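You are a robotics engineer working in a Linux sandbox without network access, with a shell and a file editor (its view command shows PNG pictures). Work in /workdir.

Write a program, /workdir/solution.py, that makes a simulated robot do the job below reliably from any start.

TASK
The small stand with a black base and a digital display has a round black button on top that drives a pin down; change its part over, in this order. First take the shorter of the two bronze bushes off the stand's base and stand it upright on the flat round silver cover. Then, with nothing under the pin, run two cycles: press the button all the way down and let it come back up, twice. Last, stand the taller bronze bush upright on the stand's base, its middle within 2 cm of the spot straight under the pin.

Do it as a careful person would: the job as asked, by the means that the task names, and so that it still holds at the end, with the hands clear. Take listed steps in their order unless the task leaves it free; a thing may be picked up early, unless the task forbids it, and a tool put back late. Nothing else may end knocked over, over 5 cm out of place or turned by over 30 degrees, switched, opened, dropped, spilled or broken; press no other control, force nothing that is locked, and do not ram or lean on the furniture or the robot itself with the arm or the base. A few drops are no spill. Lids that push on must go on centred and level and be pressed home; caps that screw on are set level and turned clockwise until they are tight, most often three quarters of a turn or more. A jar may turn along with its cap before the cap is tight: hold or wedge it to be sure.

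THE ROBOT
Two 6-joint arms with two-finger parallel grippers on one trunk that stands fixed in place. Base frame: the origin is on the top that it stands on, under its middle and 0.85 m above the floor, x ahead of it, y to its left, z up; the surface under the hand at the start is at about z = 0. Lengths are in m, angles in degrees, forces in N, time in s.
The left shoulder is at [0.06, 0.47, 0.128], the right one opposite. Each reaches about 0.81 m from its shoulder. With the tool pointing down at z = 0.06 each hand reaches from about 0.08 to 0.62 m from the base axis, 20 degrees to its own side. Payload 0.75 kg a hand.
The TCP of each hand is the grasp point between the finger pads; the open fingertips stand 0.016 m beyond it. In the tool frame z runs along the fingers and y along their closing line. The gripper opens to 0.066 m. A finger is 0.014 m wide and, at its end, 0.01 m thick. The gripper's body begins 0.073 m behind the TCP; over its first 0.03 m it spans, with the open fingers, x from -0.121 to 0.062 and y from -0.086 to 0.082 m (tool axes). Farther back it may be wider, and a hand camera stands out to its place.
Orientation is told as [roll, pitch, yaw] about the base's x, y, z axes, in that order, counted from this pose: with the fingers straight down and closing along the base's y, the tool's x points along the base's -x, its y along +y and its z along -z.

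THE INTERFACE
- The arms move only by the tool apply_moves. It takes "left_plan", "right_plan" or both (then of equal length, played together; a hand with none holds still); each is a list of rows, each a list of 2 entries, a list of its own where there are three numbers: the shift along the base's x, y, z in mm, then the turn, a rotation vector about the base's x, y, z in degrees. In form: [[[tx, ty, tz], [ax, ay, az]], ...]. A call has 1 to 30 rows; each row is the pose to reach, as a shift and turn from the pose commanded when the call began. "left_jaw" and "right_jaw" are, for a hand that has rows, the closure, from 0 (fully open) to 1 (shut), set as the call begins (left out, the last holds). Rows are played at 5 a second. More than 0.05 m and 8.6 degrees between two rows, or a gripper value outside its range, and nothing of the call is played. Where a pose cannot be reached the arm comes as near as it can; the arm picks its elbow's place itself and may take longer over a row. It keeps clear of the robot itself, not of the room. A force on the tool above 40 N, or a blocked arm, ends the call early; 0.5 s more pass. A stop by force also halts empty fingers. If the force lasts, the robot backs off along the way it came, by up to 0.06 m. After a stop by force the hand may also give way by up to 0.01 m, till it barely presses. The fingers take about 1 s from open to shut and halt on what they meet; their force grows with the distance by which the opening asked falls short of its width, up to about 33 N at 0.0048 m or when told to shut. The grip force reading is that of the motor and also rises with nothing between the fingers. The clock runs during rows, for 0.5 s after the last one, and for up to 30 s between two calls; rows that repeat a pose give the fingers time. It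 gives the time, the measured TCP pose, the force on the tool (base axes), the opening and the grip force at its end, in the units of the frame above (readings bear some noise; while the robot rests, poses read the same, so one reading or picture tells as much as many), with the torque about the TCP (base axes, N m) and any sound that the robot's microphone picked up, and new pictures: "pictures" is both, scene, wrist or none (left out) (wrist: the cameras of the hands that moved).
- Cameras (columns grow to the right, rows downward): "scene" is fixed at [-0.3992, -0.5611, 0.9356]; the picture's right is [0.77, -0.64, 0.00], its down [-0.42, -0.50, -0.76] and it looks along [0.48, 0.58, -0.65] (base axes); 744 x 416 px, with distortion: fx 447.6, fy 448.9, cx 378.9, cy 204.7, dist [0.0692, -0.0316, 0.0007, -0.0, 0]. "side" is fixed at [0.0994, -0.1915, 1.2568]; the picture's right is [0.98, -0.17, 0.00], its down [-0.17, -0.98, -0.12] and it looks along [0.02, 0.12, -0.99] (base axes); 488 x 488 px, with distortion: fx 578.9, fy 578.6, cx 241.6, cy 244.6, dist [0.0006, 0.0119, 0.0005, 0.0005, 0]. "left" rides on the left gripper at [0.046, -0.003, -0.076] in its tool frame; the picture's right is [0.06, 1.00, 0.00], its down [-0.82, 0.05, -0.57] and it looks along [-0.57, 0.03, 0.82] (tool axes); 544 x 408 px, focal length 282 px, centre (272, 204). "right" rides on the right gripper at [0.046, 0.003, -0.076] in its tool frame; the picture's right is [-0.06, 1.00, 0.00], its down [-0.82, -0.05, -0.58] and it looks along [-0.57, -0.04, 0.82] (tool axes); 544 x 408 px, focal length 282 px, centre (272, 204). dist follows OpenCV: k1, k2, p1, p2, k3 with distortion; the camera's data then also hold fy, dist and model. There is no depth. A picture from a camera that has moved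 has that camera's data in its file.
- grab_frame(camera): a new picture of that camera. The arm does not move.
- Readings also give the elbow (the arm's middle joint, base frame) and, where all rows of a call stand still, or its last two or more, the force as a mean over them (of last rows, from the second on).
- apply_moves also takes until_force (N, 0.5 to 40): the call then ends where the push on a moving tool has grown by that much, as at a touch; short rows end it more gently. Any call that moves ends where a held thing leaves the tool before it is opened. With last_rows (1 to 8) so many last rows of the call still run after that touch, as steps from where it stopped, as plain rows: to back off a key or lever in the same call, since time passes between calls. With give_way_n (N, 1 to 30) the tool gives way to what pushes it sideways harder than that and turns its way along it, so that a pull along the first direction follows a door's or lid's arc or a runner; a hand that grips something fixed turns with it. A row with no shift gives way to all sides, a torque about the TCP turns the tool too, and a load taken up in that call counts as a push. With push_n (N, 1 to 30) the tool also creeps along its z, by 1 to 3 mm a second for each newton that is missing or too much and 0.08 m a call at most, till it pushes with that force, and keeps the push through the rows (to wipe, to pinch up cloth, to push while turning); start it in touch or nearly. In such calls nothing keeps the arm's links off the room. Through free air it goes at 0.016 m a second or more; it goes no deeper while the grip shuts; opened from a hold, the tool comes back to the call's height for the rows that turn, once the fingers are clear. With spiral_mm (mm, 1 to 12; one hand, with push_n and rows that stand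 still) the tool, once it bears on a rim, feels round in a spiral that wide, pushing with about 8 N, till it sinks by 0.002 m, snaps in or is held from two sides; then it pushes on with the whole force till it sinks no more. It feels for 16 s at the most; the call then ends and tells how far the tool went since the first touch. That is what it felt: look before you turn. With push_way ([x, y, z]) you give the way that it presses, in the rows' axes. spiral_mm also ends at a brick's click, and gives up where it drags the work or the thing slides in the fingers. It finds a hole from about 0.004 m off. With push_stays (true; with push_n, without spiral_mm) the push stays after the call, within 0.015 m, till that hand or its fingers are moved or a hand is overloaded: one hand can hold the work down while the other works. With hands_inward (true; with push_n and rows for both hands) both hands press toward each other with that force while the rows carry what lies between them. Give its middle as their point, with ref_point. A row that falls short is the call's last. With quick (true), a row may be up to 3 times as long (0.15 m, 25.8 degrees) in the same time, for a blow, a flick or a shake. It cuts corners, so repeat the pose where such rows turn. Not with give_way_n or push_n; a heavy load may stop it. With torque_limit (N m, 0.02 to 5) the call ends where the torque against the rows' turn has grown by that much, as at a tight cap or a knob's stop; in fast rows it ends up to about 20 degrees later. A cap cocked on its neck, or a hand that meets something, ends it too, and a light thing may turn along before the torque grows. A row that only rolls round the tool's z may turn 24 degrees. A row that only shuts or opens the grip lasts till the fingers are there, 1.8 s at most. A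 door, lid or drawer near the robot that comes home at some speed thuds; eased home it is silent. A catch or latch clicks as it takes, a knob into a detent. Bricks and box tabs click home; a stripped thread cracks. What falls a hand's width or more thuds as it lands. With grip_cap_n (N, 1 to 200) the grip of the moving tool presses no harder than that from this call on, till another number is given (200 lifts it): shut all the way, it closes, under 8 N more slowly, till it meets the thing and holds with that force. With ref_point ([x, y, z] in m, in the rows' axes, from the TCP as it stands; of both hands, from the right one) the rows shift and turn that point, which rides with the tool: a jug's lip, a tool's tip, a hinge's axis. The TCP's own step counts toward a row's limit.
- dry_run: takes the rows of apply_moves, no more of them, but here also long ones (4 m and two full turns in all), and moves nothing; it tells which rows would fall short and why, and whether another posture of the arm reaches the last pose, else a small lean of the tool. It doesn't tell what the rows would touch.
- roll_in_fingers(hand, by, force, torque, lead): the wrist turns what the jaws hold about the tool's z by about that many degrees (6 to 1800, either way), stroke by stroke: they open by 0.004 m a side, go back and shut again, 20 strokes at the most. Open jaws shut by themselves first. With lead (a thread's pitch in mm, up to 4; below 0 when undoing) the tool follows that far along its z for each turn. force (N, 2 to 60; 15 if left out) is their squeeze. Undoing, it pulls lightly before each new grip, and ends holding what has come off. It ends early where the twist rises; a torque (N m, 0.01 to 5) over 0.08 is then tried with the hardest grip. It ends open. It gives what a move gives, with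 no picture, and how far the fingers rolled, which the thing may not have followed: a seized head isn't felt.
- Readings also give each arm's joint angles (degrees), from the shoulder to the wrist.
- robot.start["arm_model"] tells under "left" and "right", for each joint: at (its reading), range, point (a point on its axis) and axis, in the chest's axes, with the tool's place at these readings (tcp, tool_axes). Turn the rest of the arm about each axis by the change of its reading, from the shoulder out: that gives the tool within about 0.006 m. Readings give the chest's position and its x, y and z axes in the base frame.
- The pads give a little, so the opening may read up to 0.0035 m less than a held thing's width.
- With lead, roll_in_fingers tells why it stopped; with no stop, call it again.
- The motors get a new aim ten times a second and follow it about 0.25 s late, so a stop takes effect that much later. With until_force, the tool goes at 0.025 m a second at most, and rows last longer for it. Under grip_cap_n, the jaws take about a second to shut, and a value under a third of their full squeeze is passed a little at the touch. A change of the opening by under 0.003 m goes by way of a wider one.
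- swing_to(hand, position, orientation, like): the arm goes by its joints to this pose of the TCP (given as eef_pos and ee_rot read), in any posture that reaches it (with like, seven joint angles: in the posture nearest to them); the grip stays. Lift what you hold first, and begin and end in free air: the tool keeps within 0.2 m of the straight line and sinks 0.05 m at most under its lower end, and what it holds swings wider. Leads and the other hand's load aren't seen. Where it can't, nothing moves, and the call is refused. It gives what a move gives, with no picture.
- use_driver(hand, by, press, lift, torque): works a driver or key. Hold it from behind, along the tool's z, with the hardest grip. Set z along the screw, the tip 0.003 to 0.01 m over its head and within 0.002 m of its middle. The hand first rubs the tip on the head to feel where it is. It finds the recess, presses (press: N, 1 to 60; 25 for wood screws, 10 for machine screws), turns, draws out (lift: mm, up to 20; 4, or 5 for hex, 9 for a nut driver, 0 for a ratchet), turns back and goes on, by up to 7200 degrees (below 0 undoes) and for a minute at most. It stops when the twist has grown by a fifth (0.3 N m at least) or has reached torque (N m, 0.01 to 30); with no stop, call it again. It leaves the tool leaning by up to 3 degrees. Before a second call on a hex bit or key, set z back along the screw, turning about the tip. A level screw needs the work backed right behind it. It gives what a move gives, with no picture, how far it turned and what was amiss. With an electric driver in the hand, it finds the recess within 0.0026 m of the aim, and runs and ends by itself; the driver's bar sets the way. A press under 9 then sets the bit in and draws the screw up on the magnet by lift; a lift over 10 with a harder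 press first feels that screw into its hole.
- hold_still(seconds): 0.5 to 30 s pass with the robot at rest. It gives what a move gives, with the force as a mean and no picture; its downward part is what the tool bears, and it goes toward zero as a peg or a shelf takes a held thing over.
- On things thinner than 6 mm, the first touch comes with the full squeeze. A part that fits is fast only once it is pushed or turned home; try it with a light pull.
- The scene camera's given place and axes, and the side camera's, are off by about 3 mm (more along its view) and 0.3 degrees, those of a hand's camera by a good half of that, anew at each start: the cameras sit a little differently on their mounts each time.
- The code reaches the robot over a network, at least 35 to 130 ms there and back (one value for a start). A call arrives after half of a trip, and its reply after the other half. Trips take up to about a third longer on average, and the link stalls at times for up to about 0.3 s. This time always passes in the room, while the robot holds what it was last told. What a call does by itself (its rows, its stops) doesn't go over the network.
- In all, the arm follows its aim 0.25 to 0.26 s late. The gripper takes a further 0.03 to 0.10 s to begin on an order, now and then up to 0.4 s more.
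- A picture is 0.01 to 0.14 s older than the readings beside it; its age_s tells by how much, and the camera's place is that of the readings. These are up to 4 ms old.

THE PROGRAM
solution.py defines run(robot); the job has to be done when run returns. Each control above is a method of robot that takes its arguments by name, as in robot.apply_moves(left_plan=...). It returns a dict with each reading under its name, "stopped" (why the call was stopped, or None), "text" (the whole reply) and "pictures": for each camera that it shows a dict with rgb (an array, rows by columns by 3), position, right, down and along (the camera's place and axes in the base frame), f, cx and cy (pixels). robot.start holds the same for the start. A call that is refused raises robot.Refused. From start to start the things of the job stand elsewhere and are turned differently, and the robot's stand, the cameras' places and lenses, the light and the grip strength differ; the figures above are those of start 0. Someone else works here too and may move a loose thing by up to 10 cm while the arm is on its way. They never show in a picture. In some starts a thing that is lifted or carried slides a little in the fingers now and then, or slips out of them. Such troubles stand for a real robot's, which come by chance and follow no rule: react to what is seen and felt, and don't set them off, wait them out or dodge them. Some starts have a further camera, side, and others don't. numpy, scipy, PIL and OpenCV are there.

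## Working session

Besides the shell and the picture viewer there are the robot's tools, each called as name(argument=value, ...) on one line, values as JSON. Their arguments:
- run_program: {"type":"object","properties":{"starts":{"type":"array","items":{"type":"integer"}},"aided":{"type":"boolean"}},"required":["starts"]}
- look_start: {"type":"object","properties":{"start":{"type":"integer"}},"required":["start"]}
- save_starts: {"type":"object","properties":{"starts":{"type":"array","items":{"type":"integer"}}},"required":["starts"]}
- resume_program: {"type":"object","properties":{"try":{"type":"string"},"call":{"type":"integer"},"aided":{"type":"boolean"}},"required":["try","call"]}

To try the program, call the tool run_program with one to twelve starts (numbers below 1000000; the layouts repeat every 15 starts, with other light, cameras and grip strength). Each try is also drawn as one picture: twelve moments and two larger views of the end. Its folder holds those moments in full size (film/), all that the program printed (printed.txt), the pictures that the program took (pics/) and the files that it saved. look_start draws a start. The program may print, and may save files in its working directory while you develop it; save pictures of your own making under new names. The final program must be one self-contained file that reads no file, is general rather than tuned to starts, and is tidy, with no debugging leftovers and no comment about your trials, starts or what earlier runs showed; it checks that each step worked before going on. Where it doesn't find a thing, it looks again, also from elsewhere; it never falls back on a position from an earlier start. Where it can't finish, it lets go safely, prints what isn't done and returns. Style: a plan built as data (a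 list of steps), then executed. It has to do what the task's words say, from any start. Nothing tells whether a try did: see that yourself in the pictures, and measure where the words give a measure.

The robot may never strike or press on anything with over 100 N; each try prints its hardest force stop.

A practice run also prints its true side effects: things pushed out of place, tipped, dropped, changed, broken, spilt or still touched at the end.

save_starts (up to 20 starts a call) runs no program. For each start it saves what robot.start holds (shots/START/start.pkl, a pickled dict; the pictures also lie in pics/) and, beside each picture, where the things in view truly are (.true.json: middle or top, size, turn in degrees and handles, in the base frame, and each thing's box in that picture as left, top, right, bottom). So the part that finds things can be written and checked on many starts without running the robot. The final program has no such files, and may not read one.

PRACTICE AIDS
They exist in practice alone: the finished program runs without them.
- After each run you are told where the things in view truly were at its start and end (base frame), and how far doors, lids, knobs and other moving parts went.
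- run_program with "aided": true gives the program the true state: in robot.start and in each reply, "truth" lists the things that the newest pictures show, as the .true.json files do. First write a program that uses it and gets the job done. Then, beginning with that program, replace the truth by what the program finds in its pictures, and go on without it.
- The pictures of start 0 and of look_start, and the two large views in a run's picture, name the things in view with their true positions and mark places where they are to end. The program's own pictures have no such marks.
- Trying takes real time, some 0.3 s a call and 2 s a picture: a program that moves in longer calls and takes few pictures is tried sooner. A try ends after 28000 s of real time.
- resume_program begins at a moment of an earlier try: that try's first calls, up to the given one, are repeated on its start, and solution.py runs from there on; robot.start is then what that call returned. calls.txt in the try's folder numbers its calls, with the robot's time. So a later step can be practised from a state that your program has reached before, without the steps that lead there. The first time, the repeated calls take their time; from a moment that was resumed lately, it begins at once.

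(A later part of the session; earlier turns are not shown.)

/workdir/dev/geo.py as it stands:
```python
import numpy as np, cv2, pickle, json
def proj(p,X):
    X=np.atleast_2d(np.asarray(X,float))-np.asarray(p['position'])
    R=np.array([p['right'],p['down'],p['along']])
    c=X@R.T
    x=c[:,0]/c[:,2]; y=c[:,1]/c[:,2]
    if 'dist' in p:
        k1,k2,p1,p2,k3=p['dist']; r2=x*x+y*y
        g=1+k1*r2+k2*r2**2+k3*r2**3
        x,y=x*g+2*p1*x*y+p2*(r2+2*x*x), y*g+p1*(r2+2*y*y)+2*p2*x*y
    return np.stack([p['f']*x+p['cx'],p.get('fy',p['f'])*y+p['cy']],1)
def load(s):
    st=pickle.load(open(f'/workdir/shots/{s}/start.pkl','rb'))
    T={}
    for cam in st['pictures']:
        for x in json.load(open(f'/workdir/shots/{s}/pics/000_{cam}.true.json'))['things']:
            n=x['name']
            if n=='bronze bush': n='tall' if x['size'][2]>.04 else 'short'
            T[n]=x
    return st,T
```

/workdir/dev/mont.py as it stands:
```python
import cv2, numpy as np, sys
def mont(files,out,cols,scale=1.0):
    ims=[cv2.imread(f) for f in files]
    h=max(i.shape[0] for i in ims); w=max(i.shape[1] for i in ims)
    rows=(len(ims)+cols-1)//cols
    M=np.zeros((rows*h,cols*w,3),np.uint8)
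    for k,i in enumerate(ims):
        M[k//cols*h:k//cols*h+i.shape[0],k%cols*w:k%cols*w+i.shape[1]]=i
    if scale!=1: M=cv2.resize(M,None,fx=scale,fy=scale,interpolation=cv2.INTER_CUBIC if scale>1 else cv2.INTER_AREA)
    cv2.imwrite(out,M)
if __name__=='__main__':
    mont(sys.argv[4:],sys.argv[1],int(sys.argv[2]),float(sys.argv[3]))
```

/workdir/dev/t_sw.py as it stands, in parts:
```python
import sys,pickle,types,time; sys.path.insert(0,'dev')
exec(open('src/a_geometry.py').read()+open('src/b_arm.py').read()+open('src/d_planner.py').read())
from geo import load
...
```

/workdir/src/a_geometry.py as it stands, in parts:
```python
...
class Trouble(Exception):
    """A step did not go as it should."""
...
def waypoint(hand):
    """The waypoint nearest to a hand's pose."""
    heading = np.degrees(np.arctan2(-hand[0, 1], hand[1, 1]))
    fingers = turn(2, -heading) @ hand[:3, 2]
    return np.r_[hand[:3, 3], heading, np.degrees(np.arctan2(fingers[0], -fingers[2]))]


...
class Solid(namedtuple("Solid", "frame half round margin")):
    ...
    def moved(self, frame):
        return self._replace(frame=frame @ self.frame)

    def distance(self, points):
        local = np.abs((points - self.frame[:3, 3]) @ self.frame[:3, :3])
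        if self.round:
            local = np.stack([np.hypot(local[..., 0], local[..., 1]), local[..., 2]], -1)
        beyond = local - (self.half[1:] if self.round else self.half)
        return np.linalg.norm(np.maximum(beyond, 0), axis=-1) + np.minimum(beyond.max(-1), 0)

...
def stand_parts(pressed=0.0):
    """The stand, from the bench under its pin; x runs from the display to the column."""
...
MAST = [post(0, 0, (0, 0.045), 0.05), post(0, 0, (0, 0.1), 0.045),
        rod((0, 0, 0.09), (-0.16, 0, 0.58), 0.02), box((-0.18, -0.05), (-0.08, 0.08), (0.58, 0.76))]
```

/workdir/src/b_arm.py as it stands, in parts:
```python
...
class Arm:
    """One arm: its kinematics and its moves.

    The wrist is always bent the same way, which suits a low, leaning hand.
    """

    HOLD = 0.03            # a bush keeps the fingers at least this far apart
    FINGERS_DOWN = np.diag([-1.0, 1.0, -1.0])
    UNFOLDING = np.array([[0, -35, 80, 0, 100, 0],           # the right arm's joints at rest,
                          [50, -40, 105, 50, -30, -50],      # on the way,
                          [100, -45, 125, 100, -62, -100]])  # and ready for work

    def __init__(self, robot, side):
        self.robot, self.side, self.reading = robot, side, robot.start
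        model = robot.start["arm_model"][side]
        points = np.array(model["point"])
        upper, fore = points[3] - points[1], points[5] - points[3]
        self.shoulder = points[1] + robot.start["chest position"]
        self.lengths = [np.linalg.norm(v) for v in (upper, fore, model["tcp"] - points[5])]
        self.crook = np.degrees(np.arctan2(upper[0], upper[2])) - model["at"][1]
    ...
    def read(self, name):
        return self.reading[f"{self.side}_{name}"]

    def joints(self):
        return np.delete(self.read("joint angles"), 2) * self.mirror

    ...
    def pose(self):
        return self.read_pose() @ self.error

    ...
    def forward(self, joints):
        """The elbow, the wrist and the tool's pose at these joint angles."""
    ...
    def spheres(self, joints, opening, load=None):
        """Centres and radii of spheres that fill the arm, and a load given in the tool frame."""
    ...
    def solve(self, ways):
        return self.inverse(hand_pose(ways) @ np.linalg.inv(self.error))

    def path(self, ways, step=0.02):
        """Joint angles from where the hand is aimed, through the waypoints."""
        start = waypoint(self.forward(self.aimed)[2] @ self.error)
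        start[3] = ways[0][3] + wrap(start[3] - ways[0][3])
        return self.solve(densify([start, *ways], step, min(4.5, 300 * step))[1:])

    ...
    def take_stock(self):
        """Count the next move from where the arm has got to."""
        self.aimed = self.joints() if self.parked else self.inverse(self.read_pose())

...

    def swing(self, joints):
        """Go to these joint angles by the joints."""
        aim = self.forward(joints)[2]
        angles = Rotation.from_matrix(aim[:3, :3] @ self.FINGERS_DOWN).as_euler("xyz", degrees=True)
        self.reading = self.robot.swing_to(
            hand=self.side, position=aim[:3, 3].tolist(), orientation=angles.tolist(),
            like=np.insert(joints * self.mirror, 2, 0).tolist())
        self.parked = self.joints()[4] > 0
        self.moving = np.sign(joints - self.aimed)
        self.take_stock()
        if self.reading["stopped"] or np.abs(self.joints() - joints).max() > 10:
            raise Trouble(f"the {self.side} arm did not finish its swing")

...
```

```bash
cd /workdir; cat runs/007_start1/printed.txt | tail -20; cat runs/007_start1/calls.txt; cat runs/005_start4/calls.txt | head -30; python3 - <<'E'
import pickle,numpy as np
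st=pickle.load(open('shots/0/start.pkl','rb'))
m=st['arm_model']
for k,v in m['right'].items(): print(k,np.round(v,3).tolist())
print({k:v for k,v in st.items() if k not in('pictures','text','arm_model')})
E
```

```text
    ~~~~~~^^^^^^^^^^^^^^^^^^^^^^^^^^^
  File "solution.py", line 492, in move
    a.unpark()
    ~~~~~~~~^^
  File "solution.py", line 372, in unpark
    self.swing(joints * self.mirror)
    ~~~~~~~~~~^^^^^^^^^^^^^^^^^^^^^^
  File "solution.py", line 360, in swing
    self.reading = self.robot.swing_to(
                   ~~~~~~~~~~~~~~~~~~~^
        hand=self.side, position=aim[:3, 3].tolist(), orientation=angles.tolist(),
        ^^^^^^^^^^^^^^^^^^^^^^^^^^^^^^^^^^^^^^^^^^^^^^^^^^^^^^^^^^^^^^^^^^^^^^^^^^
        like=np.insert(joints * self.mirror, 2, 0).tolist())
        ^^^^^^^^^^^^^^^^^^^^^^^^^^^^^^^^^^^^^^^^^^^^^^^^^^^^
    return self._answer()
           ~~~~~~~~~~~~^^
Refused: it found no way there; nothing moved
1 1.3 s swing_to
1 1.6 s apply_moves
2 5.9 s swing_to
3 7.0 s apply_moves
4 8.2 s apply_moves
5 9.3 s apply_moves
6 10.5 s apply_moves
7 11.6 s apply_moves
8 13.2 s apply_moves
9 14.3 s apply_moves
10 15.5 s apply_moves
11 16.6 s apply_moves
12 18.0 s apply_moves
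13 19.1 s apply_moves
14 20.7 s apply_moves
15 21.9 s apply_moves
16 23.4 s apply_moves
17 24.8 s apply_moves
18 25.7 s apply_moves
19 26.9 s apply_moves
20 28.2 s apply_moves
21 29.6 s apply_moves
22 30.9 s apply_moves
23 32.5 s apply_moves
24 34.1 s apply_moves
25 35.2 s apply_moves
26 36.8 s apply_moves
27 37.9 s apply_moves
28 39.3 s apply_moves
29 40.4 s apply_moves
30 41.8 s apply_moves
at [0.05, -19.26, 0.0, 90.84, -0.14, 108.92, -0.19]
range [[-175.0, 175.0], [-104.0, 70.0], [0.0, 0.0], [2.0, 178.0], [-175.0, 175.0], [-105.0, 126.0], [-175.0, 175.0]]
point [[0.06, -0.47, -0.048], [0.06, -0.47, 0.0], [0.06, -0.47, 0.0], [0.017, -0.47, 0.303], [0.207, -0.47, 0.366], [0.302, -0.47, 0.398], [0.301, -0.47, 0.293]]
axis [[0.0, 0.0, 1.0], [-0.001, 1.0, 0.0], [0.0, 0.0, 0.0], [-0.001, 1.0, 0.0], [0.949, 0.001, 0.316], [-0.0, 1.0, -0.002], [-0.009, -0.002, -1.0]]Traceback (most recent call last):
  File "<stdin>", line 4, in <module>
    return _wrapfunc(a, 'round', decimals=decimals, out=out)
    return _wrapit(obj, method, *args, **kwds)
    result = getattr(arr, method)(*args, **kwds)
numpy._core._exceptions._UFuncOutputCastingError: Cannot cast ufunc 'multiply' output from dtype('float64') to dtype('bool') with casting rule 'same_kind'
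```

View /workdir/start0/pics/000_scene.png

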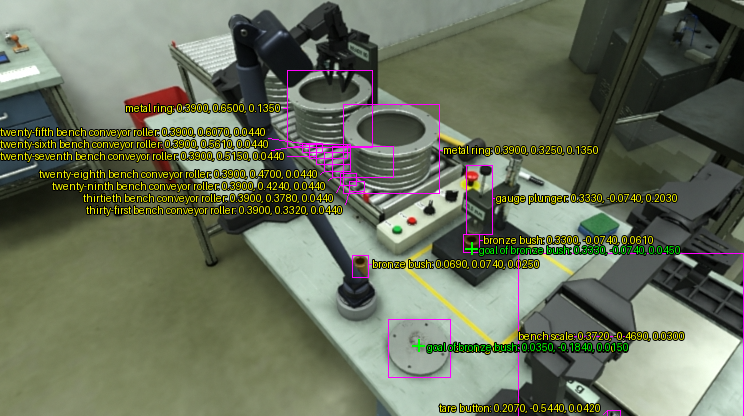

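```bash
cd /workdir; cat > dev/t_swing.py <<'E'
import sys,pickle,types,time; sys.path.insert(0,'dev')
exec(open('src/a_geometry.py').read()+open('src/b_arm.py').read()+open('src/d_planner.py').read())
from geo import load
np.set_printoptions(suppress=True,linewidth=200,precision=3)
st,T=load(1); rb=types.SimpleNamespace(start=st); R,L=[Arm(rb,x) for x in('right','left')]
print(R.mirror,L.mirror,R.limits.tolist(),R.lengths,R.crook,L.shoulder)
def rep(a,q0,q1,tag):
    q=np.linspace(q0,q1,30); e,w,t=a.forward(q); p=t[:,:3,3]
    d=p[-1]-p[0]; s=np.clip((p-p[0])@d/(d@d),0,1); dev=np.linalg.norm(p-p[0]-s[:,None]*d,axis=1)
    dev2=np.linalg.norm(p-np.linspace(p[0],p[-1],30),axis=1)
    c,r=a.spheres(q,.066); m=min((s_.distance(c)-r).min() for s_ in MAST)
    print(tag,'from',p[0],'to',waypoint(t[-1]),'dev',dev.max().round(3),dev2.max().round(3),'sink',(min(p[0,2],p[-1,2])-p[:,2].min()).round(3),'mast',round(m,3),'q',np.round(q1))
rep(R,R.home,R.solve([[.24,-.12,.2,20,64]])[0],'ok1')
rep(R,[0,-35,80,0,100,0],[100,-45,125,100,-62,-100],'no1')
rep(R,[0,-35,80,0,100,0],[50,-40,105,50,-30,-50],'no2')
print(R.forward(np.array([50,-40,105,50,-30,-50.]))[2])
print(R.forward(np.array([100,-45,125,100,-62,-100.]))[2])
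E
python3 dev/t_swing.py; cat runs/007_start1/printed.txt | head -20; cat runs/006_start1/calls.txt; cat dev/lib0.py
```

```text
[1. 1. 1. 1. 1. 1.] [-1.  1.  1. -1.  1. -1.] [[-175.0, 175.0], [-104.0, 70.0], [2.0, 178.0], [-175.0, 175.0], [-105.0, 126.0], [-175.0, 175.0]] [np.float64(0.30585318373363385), np.float64(0.29994214442121997), np.float64(0.19970733586926645)] 11.231502735874068 [0.06  0.47  0.128]
ok1 from [ 0.301 -0.47   0.326] to [ 0.24 -0.12  0.2  20.   64.  ] dev 0.175 0.226 sink 0.0 mast 0.156 q [ 88.  -6. 125. 105. -59. -70.]
no1 from [ 0.264 -0.47   0.456] to [ 0.193 -0.22   0.42  39.104 86.016] dev 0.173 0.204 sink 0.0 mast 0.2 q [ 100  -45  125  100  -62 -100]
no2 from [ 0.264 -0.47   0.456] to [  0.282  -0.324   0.654  30.889 131.662] dev 0.078 0.112 sink 0.0 mast 0.294 q [ 50 -40 105  50 -30 -50]
[[ 0.494 -0.501  0.711  0.282]
 [ 0.487  0.837  0.251 -0.324]
 [-0.72   0.222  0.657  0.654]
 [ 0.     0.     0.     1.   ]]
[[-0.093 -0.63   0.771  0.193]
 [ 0.004  0.775  0.633 -0.22 ]
 [-0.996  0.062 -0.069  0.42 ]
 [ 0.     0.     0.     1.   ]]
plan 0.9899393286446823 right [ 0.33  -0.284  0.066  0.    63.   ] [ 1.52e-01 -2.83e-01  3.30e-02  0.00e+00  6.30e+01]
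Traceback (most recent call last):
  File "solution.py", line 518, in run
    j.move('short','cover',COVER_TOP); j.press(); j.move('tall','stand',BASE_TOP)
    ~~~~~~^^^^^^^^^^^^^^^^^^^^^^^^^^^
  File "solution.py", line 492, in move
    a.unpark()
    ~~~~~~~~^^
  File "solution.py", line 372, in unpark
    self.swing(joints * self.mirror)
    ~~~~~~~~~~^^^^^^^^^^^^^^^^^^^^^^
  File "solution.py", line 360, in swing
    self.reading = self.robot.swing_to(
                   ~~~~~~~~~~~~~~~~~~~^
1 1.3 s swing_to
import numpy as np, cv2, pickle, json
from scipy.spatial.transform import Rotation as Rot
R0=np.diag([-1.,1,-1])
def Rz(a): return Rot.from_euler('z',a,degrees=True).as_matrix()
def Ry(a): return Rot.from_euler('y',a,degrees=True).as_matrix()
def tool(az,tilt,roll=0): return Rz(az)@Ry(180-tilt)@Rz(roll)
def rpy(R): return Rot.from_matrix(R@R0).as_euler('xyz',degrees=True).tolist()
class Bot:
    def __init__(s,robot):
        s.r=robot; s.last=robot.start; s.cmd={h:s.pose(h) for h in('left','right')}; s.log=[]
    def pose(s,h):
        return np.array(s.last[h+'_eef_pos']), Rot.from_euler('xyz',s.last[h+'_ee_rot'],degrees=True).as_matrix()@R0
    def go(s,h,p,R,step=0.03,turn=7,hold=1,**kw):
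        p0,Q=s.cmd[h]; p=np.array(p,float)
        rv=Rot.from_matrix(R@Q.T).as_rotvec(degrees=True)
        n=int(max(1,np.ceil(np.linalg.norm(p-p0)/step),np.ceil(np.linalg.norm(rv)/turn)))
        assert n+hold<=30,n
        rows=[[((p-p0)*1000*min(k,n)/n).tolist(),(rv*min(k,n)/n).tolist()] for k in range(1,n+1+hold)]
        s.last=s.r.apply_moves(**{h+'_plan':rows},**kw); s.cmd[h]=(p,R); s.show(h)
    def swing(s,h,p,R,**kw):
        s.last=s.r.swing_to(hand=h,position=list(map(float,p)),orientation=rpy(R),**kw); s.cmd[h]=(np.array(p,float),R); s.show(h)
    def show(s,h):
        p,R=s.pose(h); c,Q=s.cmd[h]; L=s.last
        print('t',L['time_s'],h,np.round(p,4),'err mm',np.round((p-c)*1000,1),'deg',np.round(Rot.from_matrix(R@Q.T).as_rotvec(degrees=True),1),'q',L[h+'_joint angles'],'F',L[h+'_ft_force'],'op',L[h+'_opening'],L[h+'_grip_force'],L['stopped'])
    def pic(s,cam,tag=''):
        r=s.r.grab_frame(camera=cam); p=r['pictures'][cam]
        s.log.append(dict(cam=cam,tag=tag,pic=p,read={k:v for k,v in s.last.items() if k!='pictures'}))
        return p
    def save(s): pickle.dump(s.log,open('log.pkl','wb'))
UP,FORE,TL,OFF=np.hypot(.3,.06),.3,.2,np.degrees(np.arctan2(.06,.3))
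def ik(h,p,R,flip):
    s=1 if h=='right' else -1
    w=np.array(p)-TL*R[:,2]-[.06,-.47*s,.128]; a=np.degrees(np.arctan2(w[1],w[0])); r=np.hypot(w[0],w[1]); d=np.hypot(r,w[2])
    al=np.degrees(np.arccos((UP**2+d*d-FORE**2)/(2*UP*d))); be=np.degrees(np.arccos((FORE**2+d*d-UP**2)/(2*FORE*d))); ph=np.degrees(np.arctan2(r,w[2]))
    q1=ph-al-OFF; q3=ph+be-q1
    e=Rot.from_matrix((Rz(a)@Ry(q1+q3)).T@R).as_euler('ZYZ',degrees=True)
    if flip: e=np.array([e[0]+180,-e[1],e[2]+180])
    e=(e+180)%360-180
    return np.array([s*a,q1,0,q3,s*e[0],e[1],s*e[2]])
def frames(h,q):
    s=1 if h=='right' else -1
    S=np.array([.06,-.47*s,.128]); A=Rz(s*q[0]); E=S+A@Ry(q[1]+OFF)@[0,0,UP]; B=A@Ry(q[1]+q[3]); W=E+B@[0,0,FORE]
    C=B@Rz(s*q[4]); R=C@Ry(q[5])@Rz(s*q[6]); P=W+TL*R[:,2]
    ax=np.array([[0,0,s],A[:,1],A[:,1],s*B[:,2],C[:,1],s*R[:,2]]); pt=np.array([S,S,E,W,W,W])
    return P,R,ax,pt
```

```bash
cd /workdir; cat > dev/e_swing.py <<'E'

def run(robot):
    np.set_printoptions(suppress=True,linewidth=200,precision=3)
    a=Arm(robot,'right')
    def sw(q,tag=''):
        q=np.array(q,float); t=a.reading['time_s']
        try: a.swing(q); print('OK ',tag,q.round(),a.joints(),waypoint(a.pose()),round(a.reading['time_s']-t,1)); return True
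        except robot.Refused as e: print('NO ',tag,q.round(),waypoint(a.forward(q)[2]),e); return False
        except Trouble as e: print('TR ',tag,q.round(),a.joints(),e); return True
    R0=[0,-35,80,0,100,0]; R1=[0,-25,80,0,100,0]
    for rest in (R0,R1,a.home):
        print('rest',rest); sw(rest)
        for q in ([100,-45,125,100,-62,-100],[50,-40,105,50,-30,-50],a.solve([[.2,-.15,.40,20,64]])[0],a.solve([[.15,-.2,.35,10,64]])[0],a.solve([[.2,-.2,.4,20,75]])[0],a.solve([[.15,-.15,.3,20,64]])[0]):
            if rest is a.home and waypoint(a.forward(np.array(q,float))[2])[2]<.39: continue
            if sw(q):
                if not sw(rest,'back'): return
E
cat src/a_geometry.py src/b_arm.py src/d_planner.py dev/e_swing.py > solution.py
```

```text
(no output)
```

run_program(starts=[6])

```text
start 6: the program ran to its end; ended at 100 s after 30 calls; force stops 0; side effects: none; picture: runs/008_start6/film.png
truly, at the start (base frame, m): bronze bush middle [0.33, 0.073, 0.061], turned -90.0 degrees; bearing cover middle [0.151, 0.032, 0.006], turned -12.0 degrees; gauge plunger middle [0.333, 0.073, 0.203], slid to -0.0 (shut 0.0, open 0.07); bronze bush middle [0.054, 0.165, 0.025], turned -176.0 degrees; gauge table top [0.333, 0.073, 0.045], turned 180.0 degrees; metal ring middle [0.39, 0.425, 0.135], turned -100.0 degrees; thirtieth bench conveyor roller middle [0.39, 0.478, 0.044], turned to -0.0 degrees (shut 0.0, open 360.0); thirty-first bench conveyor roller middle [0.39, 0.432, 0.044], turned to -0.0 degrees (shut 0.0, open 360.0); twenty-ninth bench conveyor roller middle [0.39, 0.524, 0.044], turned to -0.0 degrees (shut 0.0, open 360.0); thirty-second bench conveyor roller middle [0.39, 0.387, 0.044], turned to -0.0 degrees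 (shut 0.0, open 360.0); tare button middle [0.207, -0.397, 0.042], slid to -0.0 (shut 0.0, open 0.002); twenty-eighth bench conveyor roller middle [0.39, 0.57, 0.044], turned to 0.0 degrees (shut 0.0, open 360.0); thirty-third bench conveyor roller middle [0.39, 0.341, 0.044], turned to -0.0 degrees (shut 0.0, open 360.0); twenty-seventh bench conveyor roller middle [0.39, 0.615, 0.044], turned to 0.0 degrees (shut 0.0, open 360.0); bench scale middle [0.372, -0.322, 0.03], turned -90.0 degrees; metal ring middle [0.39, 0.75, 0.135], turned -86.0 degrees
truly, at the end (base frame, m): bronze bush middle [0.33, 0.073, 0.061], turned -90.0 degrees; bearing cover middle [0.151, 0.032, 0.006], turned -12.0 degrees; gauge plunger middle [0.333, 0.073, 0.203], slid to -0.0 (shut 0.0, open 0.07); bronze bush middle [0.054, 0.165, 0.025], turned -176.0 degrees; gauge table top [0.333, 0.073, 0.045], turned 180.0 degrees; metal ring middle [0.39, 0.425, 0.135], turned -100.0 degrees; thirtieth bench conveyor roller middle [0.39, 0.478, 0.044], turned to -0.0 degrees (shut 0.0, open 360.0); thirty-first bench conveyor roller middle [0.39, 0.432, 0.044], turned to -0.0 degrees (shut 0.0, open 360.0); twenty-ninth bench conveyor roller middle [0.39, 0.524, 0.044], turned to -0.0 degrees (shut 0.0, open 360.0); tare button middle [0.207, -0.397, 0.042], slid to -0.0 (shut 0.0, open 0.002); thirty-second bench conveyor roller middle [0.39, 0.387, 0.044], turned to -0.0 degrees (shut 0.0, open 360.0); twenty-eighth bench conveyor roller middle [0.39, 0.57, 0.044], turned to 0.0 degrees (shut 0.0, open 360.0); thirty-third bench conveyor roller middle [0.39, 0.341, 0.044], turned to -0.0 degrees (shut 0.0, open 360.0); twenty-seventh bench conveyor roller middle [0.39, 0.615, 0.044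], turned to 0.0 degrees (shut 0.0, open 360.0); bench scale middle [0.372, -0.322, 0.03], turned -90.0 degrees; metal ring middle [0.39, 0.75, 0.135], turned -86.0 degrees
truly, parts that move: gauge plunger slides from 0 (shut) to 70 (open) mm: -0 at the start, -0 to -0 on the way, -0 at the end; thirtieth bench conveyor roller turns from 0 (shut) to 360 (open) degrees: -0 at the start, -0 to -0 on the way, -0 at the end; thirty-first bench conveyor roller turns from 0 (shut) to 360 (open) degrees: -0 at the start, -0 to -0 on the way, -0 at the end; twenty-ninth bench conveyor roller turns from 0 (shut) to 360 (open) degrees: -0 at the start, -0 to -0 on the way, -0 at the end; thirty-second bench conveyor roller turns from 0 (shut) to 360 (open) degrees: -0 at the start, -0 to -0 on the way, -0 at the end; tare button slides from 0 (shut) to 2 (open) mm: -0 at the start, -0 to -0 on the way, -0 at the end; twenty-eighth bench conveyor roller turns from 0 (shut) to 360 (open) degrees: 0 at the start, 0 to 0 on the way, 0 at the end; thirty-third bench conveyor roller turns from 0 (shut) to 360 (open) degrees: -0 at the start, -0 to -0 on the way, -0 at the end
0.151 -0.151  0.296 19.961 63.901] 4.4
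OK  back [  0. -35.  80.   0. 100.   0.] [  0.3 -34.3  80.9   0.   99.8  -0.1] [ 0.269 -0.469  0.449  0.345 33.7  ] 4.5
rest [0, -25, 80, 0, 100, 0]
OK   [  0. -25.  80.   0. 100.   0.] [ -0.1 -25.3  80.7   0.   99.9  -0.2] [ 0.316 -0.47   0.413 -0.    24.7  ] 1.0
NO   [ 100.  -45.  125.  100.  -62. -100.] [ 0.192 -0.22   0.42  39.104 86.016] it found no way there; nothing moved
NO   [ 50. -40. 105.  50. -30. -50.] [  0.282  -0.325   0.654  30.889 131.662] it found no way there; nothing moved
OK   [  96.  -18.   97.  118.  -83. -106.] [  96.2  -17.9   97.8  118.3  -82.4 -105.2] [ 0.201 -0.151  0.397 19.9   64.   ] 4.4
OK  back [  0. -25.  80.   0. 100.   0.] [  0.1 -25.   80.6   0.2 100.1  -0.3] [ 0.317 -0.469  0.413  0.4   24.3  ] 4.3
OK   [ 110.  -20.  108.  116. -100.  -87.] [109.8 -20.  108.7 116.2 -99.2 -86.5] [ 0.151 -0.2    0.349 10.009 64.003] 4.9
OK  back [  0. -25.  80.   0. 100.   0.] [  0.  -24.4  80.8   0.2  99.7  -0.2] [ 0.321 -0.469  0.409  0.181 24.   ] 4.9
OK   [101. -28. 112. 106. -83. -98.] [101.2 -27.3 112.4 106.2 -83.  -97.9] [ 0.2   -0.194  0.395 20.104 74.62 ] 4.3
OK  back [  0. -25.  80.   0. 100.   0.] [ -0.1 -25.   80.8   0.4  99.8  -0.6] [ 0.318 -0.469  0.411  0.641 24.4  ] 4.4
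OK   [107. -16. 115. 115. -83. -84.] [106.7 -14.7 114.7 115.7 -83.2 -83.7] [ 0.149 -0.145  0.292 20.002 63.635] 4.3
OK  back [  0. -25.  80.   0. 100.   0.] [  0.2 -23.9  81.    0.1  99.7  -0.2] [ 0.323 -0.469  0.406  0.4   23.4  ] 4.3
rest [  0.  -19.2  90.7  -0.1 108.9   0. ]
OK   [  0. -19.  91.  -0. 109.   0.] [ -0.2 -19.3  90.4   0.  108.7  -0.2] [ 0.301 -0.471  0.328 -0.1    0.2  ] 1.0
NO   [ 100.  -45.  125.  100.  -62. -100.] [ 0.192 -0.22   0.42  39.104 86.016] it found no way there; nothing moved
OK   [ 50. -40. 105.  50. -30. -50.] [ 49.7 -39.1 104.8  51.1 -29.4 -51. ] [  0.289  -0.318   0.65   30.488 130.276] 3.5
OK  back [  0. -19.  91.  -0. 109.   0.] [ -0.1 -19.4  91.5   0.2 108.7  -0.2] [ 0.3   -0.47   0.323  0.098 -0.7  ] 3.4
OK   [  96.  -18.   97.  118.  -83. -106.] [  96.1  -16.7   97.1  118.4  -82.4 -105.4] [ 0.2   -0.145  0.394 19.945 63.708] 4.5
OK  back [  0. -19.  91.  -0. 109.   0.] [  0.2 -19.1  91.4   0.  108.7  -0.2] [ 0.301 -0.469  0.322  0.4   -1.   ] 4.5
OK   [101. -28. 112. 106. -83. -98.] [101.4 -27.4 112.5 106.1 -83.2 -97.8] [ 0.199 -0.195  0.395 19.999 74.719] 4.5
OK  back [  0. -19.  91.  -0. 109.   0.] [  0.2 -19.3  91.4  -0.1 108.8  -0.2] [ 0.299 -0.469  0.323  0.402 -0.9  ] 4.5
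```

```bash
cd /workdir; head -14 runs/008_start6/printed.txt; cat >> dev/t_swing.py <<'E'
print()
for s in (1,9,14):
  st,T=load(s); S=pose([*T['gauge table']['top'][:2],0])
  for q0 in (R.home,[0,-35,80,0,100,0],[0,-25,80,0,100,0]):
    for q1 in ([101,-28,112,106,-83,-98],[96,-18,97,118,-83,-106],[110,-20,108,116,-100,-87]):
        q=np.linspace(q0,q1,30); c,r=R.spheres(q,.066)
        print(s,np.round(q0),q1,round(min((p.moved(S).distance(c)-r).min() for p in stand_parts().values()),3), round(min((p.distance(c)-r).min() for p in MAST),3))
E
python3 dev/t_swing.py | tail -28
```

```text
rest [0, -35, 80, 0, 100, 0]
OK   [  0. -35.  80.   0. 100.   0.] [  0.3 -34.2  80.8  -0.3 100.5   0.3] [ 0.267 -0.47   0.448 -0.2   32.9  ] 1.1
NO   [ 100.  -45.  125.  100.  -62. -100.] [ 0.192 -0.22   0.42  39.104 86.016] it found no way there; nothing moved
NO   [ 50. -40. 105.  50. -30. -50.] [  0.282  -0.325   0.654  30.889 131.662] it found no way there; nothing moved
OK   [  96.  -18.   97.  118.  -83. -106.] [  96.2  -17.8   97.2  118.3  -82.5 -105.6] [ 0.201 -0.15   0.4   19.939 64.001] 4.4
OK  back [  0. -35.  80.   0. 100.   0.] [  0.4 -34.1  80.7  -0.1  99.9   0. ] [ 0.269 -0.469  0.45   0.4   33.6  ] 4.3
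OK   [ 110.  -20.  108.  116. -100.  -87.] [109.8 -19.9 109.1 116.4 -99.5 -86.6] [ 0.151 -0.201  0.346  9.771 63.902] 5.5
OK  back [  0. -35.  80.   0. 100.   0.] [  0.3 -34.3  80.8   0.   99.8  -0.2] [ 0.269 -0.469  0.45   0.389 33.7  ] 4.7
OK   [101. -28. 112. 106. -83. -98.] [101.2 -28.  112.3 106.3 -83.1 -98. ] [ 0.2   -0.198  0.398 20.007 74.7  ] 4.3
OK  back [  0. -35.  80.   0. 100.   0.] [  0.1 -34.2  80.6   0.3 100.   -0.3] [ 0.268 -0.469  0.45   0.555 33.7  ] 4.3
OK   [107. -16. 115. 115. -83. -84.] [106.8 -16.2 115.5 115.5 -83.3 -83.3] [ 0.151 -0.151  0.296 19.961 63.901] 4.4
OK  back [  0. -35.  80.   0. 100.   0.] [  0.3 -34.3  80.9   0.   99.8  -0.1] [ 0.269 -0.469  0.449  0.345 33.7  ] 4.5
rest [0, -25, 80, 0, 100, 0]
OK   [  0. -25.  80.   0. 100.   0.] [ -0.1 -25.3  80.7   0.   99.9  -0.2] [ 0.316 -0.47   0.413 -0.    24.7  ] 1.0

1 [  0. -19.  91.  -0. 109.  -0.] [101, -28, 112, 106, -83, -98] 0.026 0.196
1 [  0. -19.  91.  -0. 109.  -0.] [96, -18, 97, 118, -83, -106] 0.033 0.145
1 [  0. -19.  91.  -0. 109.  -0.] [110, -20, 108, 116, -100, -87] 0.027 0.167
1 [  0 -35  80   0 100   0] [101, -28, 112, 106, -83, -98] 0.136 0.196
1 [  0 -35  80   0 100   0] [96, -18, 97, 118, -83, -106] 0.156 0.145
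1 [  0 -35  80   0 100   0] [110, -20, 108, 116, -100, -87] 0.152 0.167
1 [  0 -25  80   0 100   0] [101, -28, 112, 106, -83, -98] 0.124 0.195
1 [  0 -25  80   0 100   0] [96, -18, 97, 118, -83, -106] 0.129 0.145
1 [  0 -25  80   0 100   0] [110, -20, 108, 116, -100, -87] 0.126 0.165
9 [  0. -19.  91.  -0. 109.  -0.] [101, -28, 112, 106, -83, -98] 0.072 0.196
9 [  0. -19.  91.  -0. 109.  -0.] [96, -18, 97, 118, -83, -106] 0.085 0.145
9 [  0. -19.  91.  -0. 109.  -0.] [110, -20, 108, 116, -100, -87] 0.071 0.167
9 [  0 -35  80   0 100   0] [101, -28, 112, 106, -83, -98] 0.137 0.196
9 [  0 -35  80   0 100   0] [96, -18, 97, 118, -83, -106] 0.126 0.145
9 [  0 -35  80   0 100   0] [110, -20, 108, 116, -100, -87] 0.131 0.167
9 [  0 -25  80   0 100   0] [101, -28, 112, 106, -83, -98] 0.137 0.195
9 [  0 -25  80   0 100   0] [96, -18, 97, 118, -83, -106] 0.126 0.145
9 [  0 -25  80   0 100   0] [110, -20, 108, 116, -100, -87] 0.127 0.165
14 [  0. -19.  91.  -0. 109.  -0.] [101, -28, 112, 106, -83, -98] 0.066 0.196
14 [  0. -19.  91.  -0. 109.  -0.] [96, -18, 97, 118, -83, -106] 0.076 0.145
14 [  0. -19.  91.  -0. 109.  -0.] [110, -20, 108, 116, -100, -87] 0.063 0.167
14 [  0 -35  80   0 100   0] [101, -28, 112, 106, -83, -98] 0.132 0.196
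14 [  0 -35  80   0 100   0] [96, -18, 97, 118, -83, -106] 0.125 0.145
14 [  0 -35  80   0 100   0] [110, -20, 108, 116, -100, -87] 0.13 0.167
14 [  0 -25  80   0 100   0] [101, -28, 112, 106, -83, -98] 0.132 0.195
14 [  0 -25  80   0 100   0] [96, -18, 97, 118, -83, -106] 0.125 0.145
14 [  0 -25  80   0 100   0] [110, -20, 108, 116, -100, -87] 0.127 0.165
```

View /workdir/runs/008_start6/film.png

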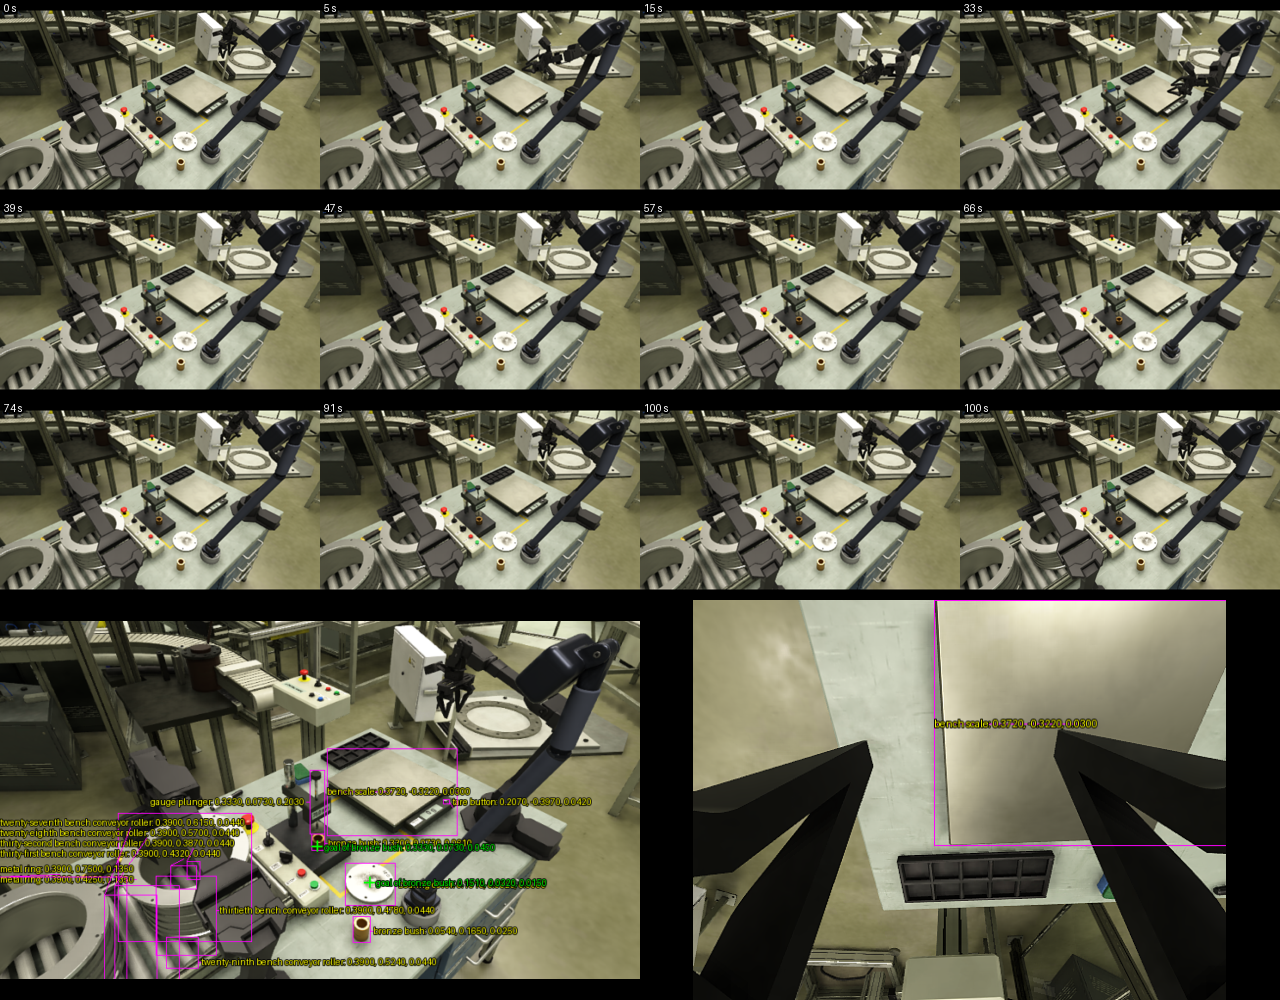

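```bash
cd /workdir; python3 - <<'E'
s=open('src/b_arm.py').read()
s=s.replace('''    UNFOLDING = np.array([[0, -35, 80, 0, 100, 0],           # the right arm's joints at rest,
                          [50, -40, 105, 50, -30, -50],      # on the way,
                          [100, -45, 125, 100, -62, -100]])  # and ready for work
''','''    REST = np.array([[0, -35, 80, 0, 100, 0], [0, -25, 80, 0, 100, 0]])   # the right arm's joints
    READY = np.array([[101, -28, 112, 106, -83, -98], [96, -18, 97, 118, -83, -106],
                      [110, -20, 108, 116, -100, -87]])
''')
i=s.index('    def swing(self, joints):')
s=s[:i]+'''    def swing(self, postures):
        """Go by the joints to the first of these postures that the robot accepts."""
        for joints in postures * self.mirror:
            aim = self.forward(joints)[2]
            angles = Rotation.from_matrix(aim[:3, :3] @ self.FINGERS_DOWN).as_euler("xyz", degrees=True)
            try:
                self.reading = self.robot.swing_to(
                    hand=self.side, position=aim[:3, 3].tolist(), orientation=angles.tolist(),
                    like=np.insert(joints * self.mirror, 2, 0).tolist())
            except self.robot.Refused:
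                continue
            self.parked = self.joints()[4] > 0
            self.moving = np.sign(joints - self.aimed)
            self.take_stock()
            if not self.reading["stopped"] and np.abs(self.joints() - joints).max() < 10:
                return
        raise Trouble(f"the {self.side} arm did not finish its swing")

    def unpark(self):
        if self.parked:
            self.swing(self.REST)
            self.swing(self.READY)

    def ready_way(self):
        return waypoint(self.forward(self.READY[0] * self.mirror)[2])

    def park(self):
        """From the ready posture to rest, high over the arm's own side of the bench."""
        self.swing(self.REST)
'''
open('src/b_arm.py','w').write(s)
E
cat src/a_geometry.py src/b_arm.py src/d_planner.py dev/e_truth.py > solution.py
```

```text
(no output)
```

run_program(starts=[1], aided=true)

```text
start 1: the program ran to its end; ended at 26 s after 19 calls; force stops 0; side effects: none; picture: runs/009_start1/film.png
truly, at the start (base frame, m): bronze bush middle [0.33, -0.284, 0.061], turned -90.0 degrees; bearing cover middle [0.152, -0.283, 0.006], turned -146.0 degrees; gauge plunger middle [0.333, -0.284, 0.203], slid to -0.0 (shut 0.0, open 0.07); bronze bush middle [0.135, -0.099, 0.025], turned -42.0 degrees; gauge table top [0.333, -0.284, 0.045], turned 180.0 degrees; metal ring middle [0.39, 0.55, 0.135], turned -86.0 degrees; twenty-sixth bench conveyor roller middle [0.39, 0.461, 0.044], turned to 0.0 degrees (shut 0.0, open 360.0); twenty-fifth bench conveyor roller middle [0.39, 0.507, 0.044], turned to 0.0 degrees (shut 0.0, open 360.0); twenty-seventh bench conveyor roller middle [0.39, 0.415, 0.044], turned to 0.0 degrees (shut 0.0, open 360.0); twenty-fourth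 bench conveyor roller middle [0.39, 0.553, 0.044], turned to 0.0 degrees (shut 0.0, open 360.0); twenty-eighth bench conveyor roller middle [0.39, 0.37, 0.044], turned to 0.0 degrees (shut 0.0, open 360.0); metal ring middle [0.39, 0.225, 0.135], turned -100.0 degrees; twenty-third bench conveyor roller middle [0.39, 0.598, 0.044], turned to 0.0 degrees (shut 0.0, open 360.0); twenty-ninth bench conveyor roller middle [0.39, 0.324, 0.044], turned to -0.0 degrees (shut 0.0, open 360.0); height gauge middle [0.38, -0.284, 0.143], turned -90.0 degrees; twenty-second bench conveyor roller middle [0.39, 0.644, 0.044], turned to 0.0 degrees (shut 0.0, open 360.0)
truly, at the end (base frame, m): bronze bush middle [0.176, -0.257, 0.028], turned -95.0 degrees; bearing cover middle [0.152, -0.283, 0.006], turned -146.0 degrees; gauge plunger middle [0.333, -0.284, 0.203], slid to -0.0 (shut 0.0, open 0.07); bronze bush middle [0.135, -0.099, 0.025], turned -42.0 degrees; gauge table top [0.333, -0.284, 0.045], turned -180.0 degrees; metal ring middle [0.39, 0.55, 0.135], turned -86.0 degrees; track start button middle [0.21, -0.013, 0.067], slid to -0.0 (shut 0.0, open 0.004); twenty-sixth bench conveyor roller middle [0.39, 0.461, 0.044], turned to 0.0 degrees (shut 0.0, open 360.0); twenty-fifth bench conveyor roller middle [0.39, 0.507, 0.044], turned to 0.0 degrees (shut 0.0, open 360.0); height gauge middle [0.38, -0.284, 0.143], turned -90.0 degrees; twenty-seventh bench conveyor roller middle [0.39, 0.415, 0.044], turned to 0.0 degrees (shut 0.0, open 360.0); twenty-fourth bench conveyor roller middle [0.39, 0.553, 0.044], turned to 0.0 degrees (shut 0.0, open 360.0); twenty-eighth bench conveyor roller middle [0.39, 0.37, 0.044], turned to 0.0 degrees (shut 0.0, open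 360.0); metal ring middle [0.39, 0.225, 0.135], turned -100.0 degrees; track stop button middle [0.265, -0.013, 0.067], slid to -0.0 (shut 0.0, open 0.004); twenty-third bench conveyor roller middle [0.39, 0.598, 0.044], turned to 0.0 degrees (shut 0.0, open 360.0)
truly, parts that move: gauge plunger slides from 0 (shut) to 70 (open) mm: -0 at the start, -0 to -0 on the way, -0 at the end; twenty-sixth bench conveyor roller turns from 0 (shut) to 360 (open) degrees: 0 at the start, 0 to 0 on the way, 0 at the end; twenty-fifth bench conveyor roller turns from 0 (shut) to 360 (open) degrees: 0 at the start, 0 to 0 on the way, 0 at the end; twenty-seventh bench conveyor roller turns from 0 (shut) to 360 (open) degrees: 0 at the start, 0 to 0 on the way, 0 at the end; twenty-fourth bench conveyor roller turns from 0 (shut) to 360 (open) degrees: 0 at the start, 0 to 0 on the way, 0 at the end; twenty-eighth bench conveyor roller turns from 0 (shut) to 360 (open) degrees: 0 at the start, 0 to 0 on the way, 0 at the end; twenty-third bench conveyor roller turns from 0 (shut) to 360 (open) degrees: 0 at the start, 0 to 0 on the way, 0 at the end; twenty-ninth bench conveyor roller turns from 0 (shut) to 360 (open) degrees: -0 at the start, -0 to -0 on the way, -0 at the end
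plan 0.9899393286446823 right [ 0.33  -0.284  0.066  0.    63.   ] [ 1.52e-01 -2.83e-01  3.30e-02  0.00e+00  6.30e+01]
travel 2 [-0.6  0.1  0.6]
look short_pick_far [ 0.229 -0.284  0.122 -0.42  53.1  ] 0.0658 {'short': [0.33, -0.284, 0.061], 'cover': [0.152, -0.283, 0.0], 'tall': [0.135, -0.099, 0.025], 'stand': [0.333, -0.284, 0.0]}
reach [ 1.  -0.1 -1.4] 2.6
look short_pick_near [ 0.276 -0.284  0.077  0.289 62.4  ] 0.0658 {'short': [0.33, -0.284, 0.061], 'cover': [0.152, -0.283, 0.0], 'tall': [0.135, -0.099, 0.025], 'stand': [0.333, -0.284, 0.0]}
reach [ 0.3 -0.9  0.6] 2.7
look short_held [ 3.3000e-01 -2.8500e-01  6.7000e-02  4.1000e-02  6.3901e+01] 0.0394 {'short': [0.33, -0.286, 0.061], 'cover': [0.152, -0.283, 0.0], 'tall': [0.135, -0.099, 0.025], 'stand': [0.333, -0.284, 0.0]}
reach [-0.8  0.5  0.5] 2.5
look short_out [ 0.274 -0.284  0.078  0.078 63.1  ] 0.0397 {'short': [0.276, -0.284, 0.061], 'cover': [0.152, -0.283, 0.0], 'tall': [0.135, -0.099, 0.025], 'stand': [0.333, -0.284, 0.0]}
TROUBLE the right hand was stopped: stopped in row 10 (right hand): the held thing left the tool; the commanded pose is now the measured one
```

View /workdir/runs/009_start1/film.png

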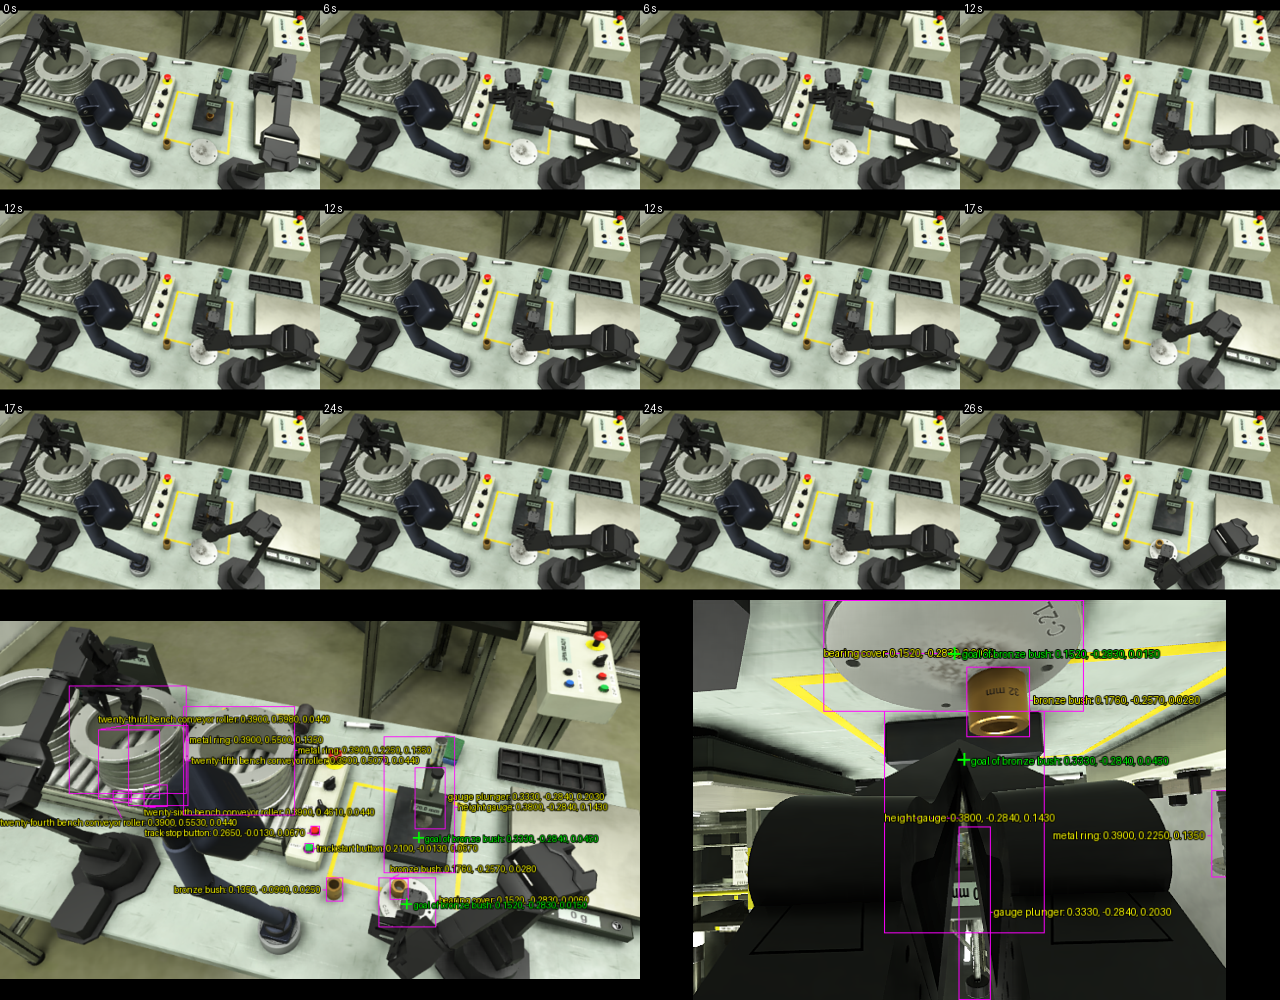

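```bash
cd /workdir; cat runs/009_start1/calls.txt; ls runs/009_start1/pics runs/009_start1/film; python3 dev/mont.py /tmp/m.png 2 1 runs/009_start1/pics/*right.png
```

```text
1 1.3 s swing_to
2 5.8 s swing_to
3 7.7 s apply_moves
4 7.8 s dry_run
5 11.8 s apply_moves
6 11.9 s grab_frame
7 11.9 s grab_frame
8 12.0 s grab_frame
9 14.4 s apply_moves
10 14.5 s grab_frame
11 17.1 s apply_moves
12 19.4 s apply_moves
13 19.5 s grab_frame
14 21.9 s apply_moves
15 21.9 s grab_frame
16 23.5 s apply_moves
17 23.6 s dry_run
18 26.1 s apply_moves
runs/009_start1/film:
00_0s.png
01_6s.png
02_6s.png
03_12s.png
04_12s.png
05_12s.png
06_12s.png
07_17s.png
08_17s.png
09_24s.png
10_24s.png
11_26s.png

runs/009_start1/pics:
000_left.json
000_left.png
000_right.json
000_right.png
000_scene.json
000_scene.png
000_side.json
000_side.png
009_right.json
009_right.png
010_scene.json
010_scene.png
011_side.json
011_side.png
013_right.json
013_right.png
017_right.json
017_right.png
019_right.json
019_right.png
```

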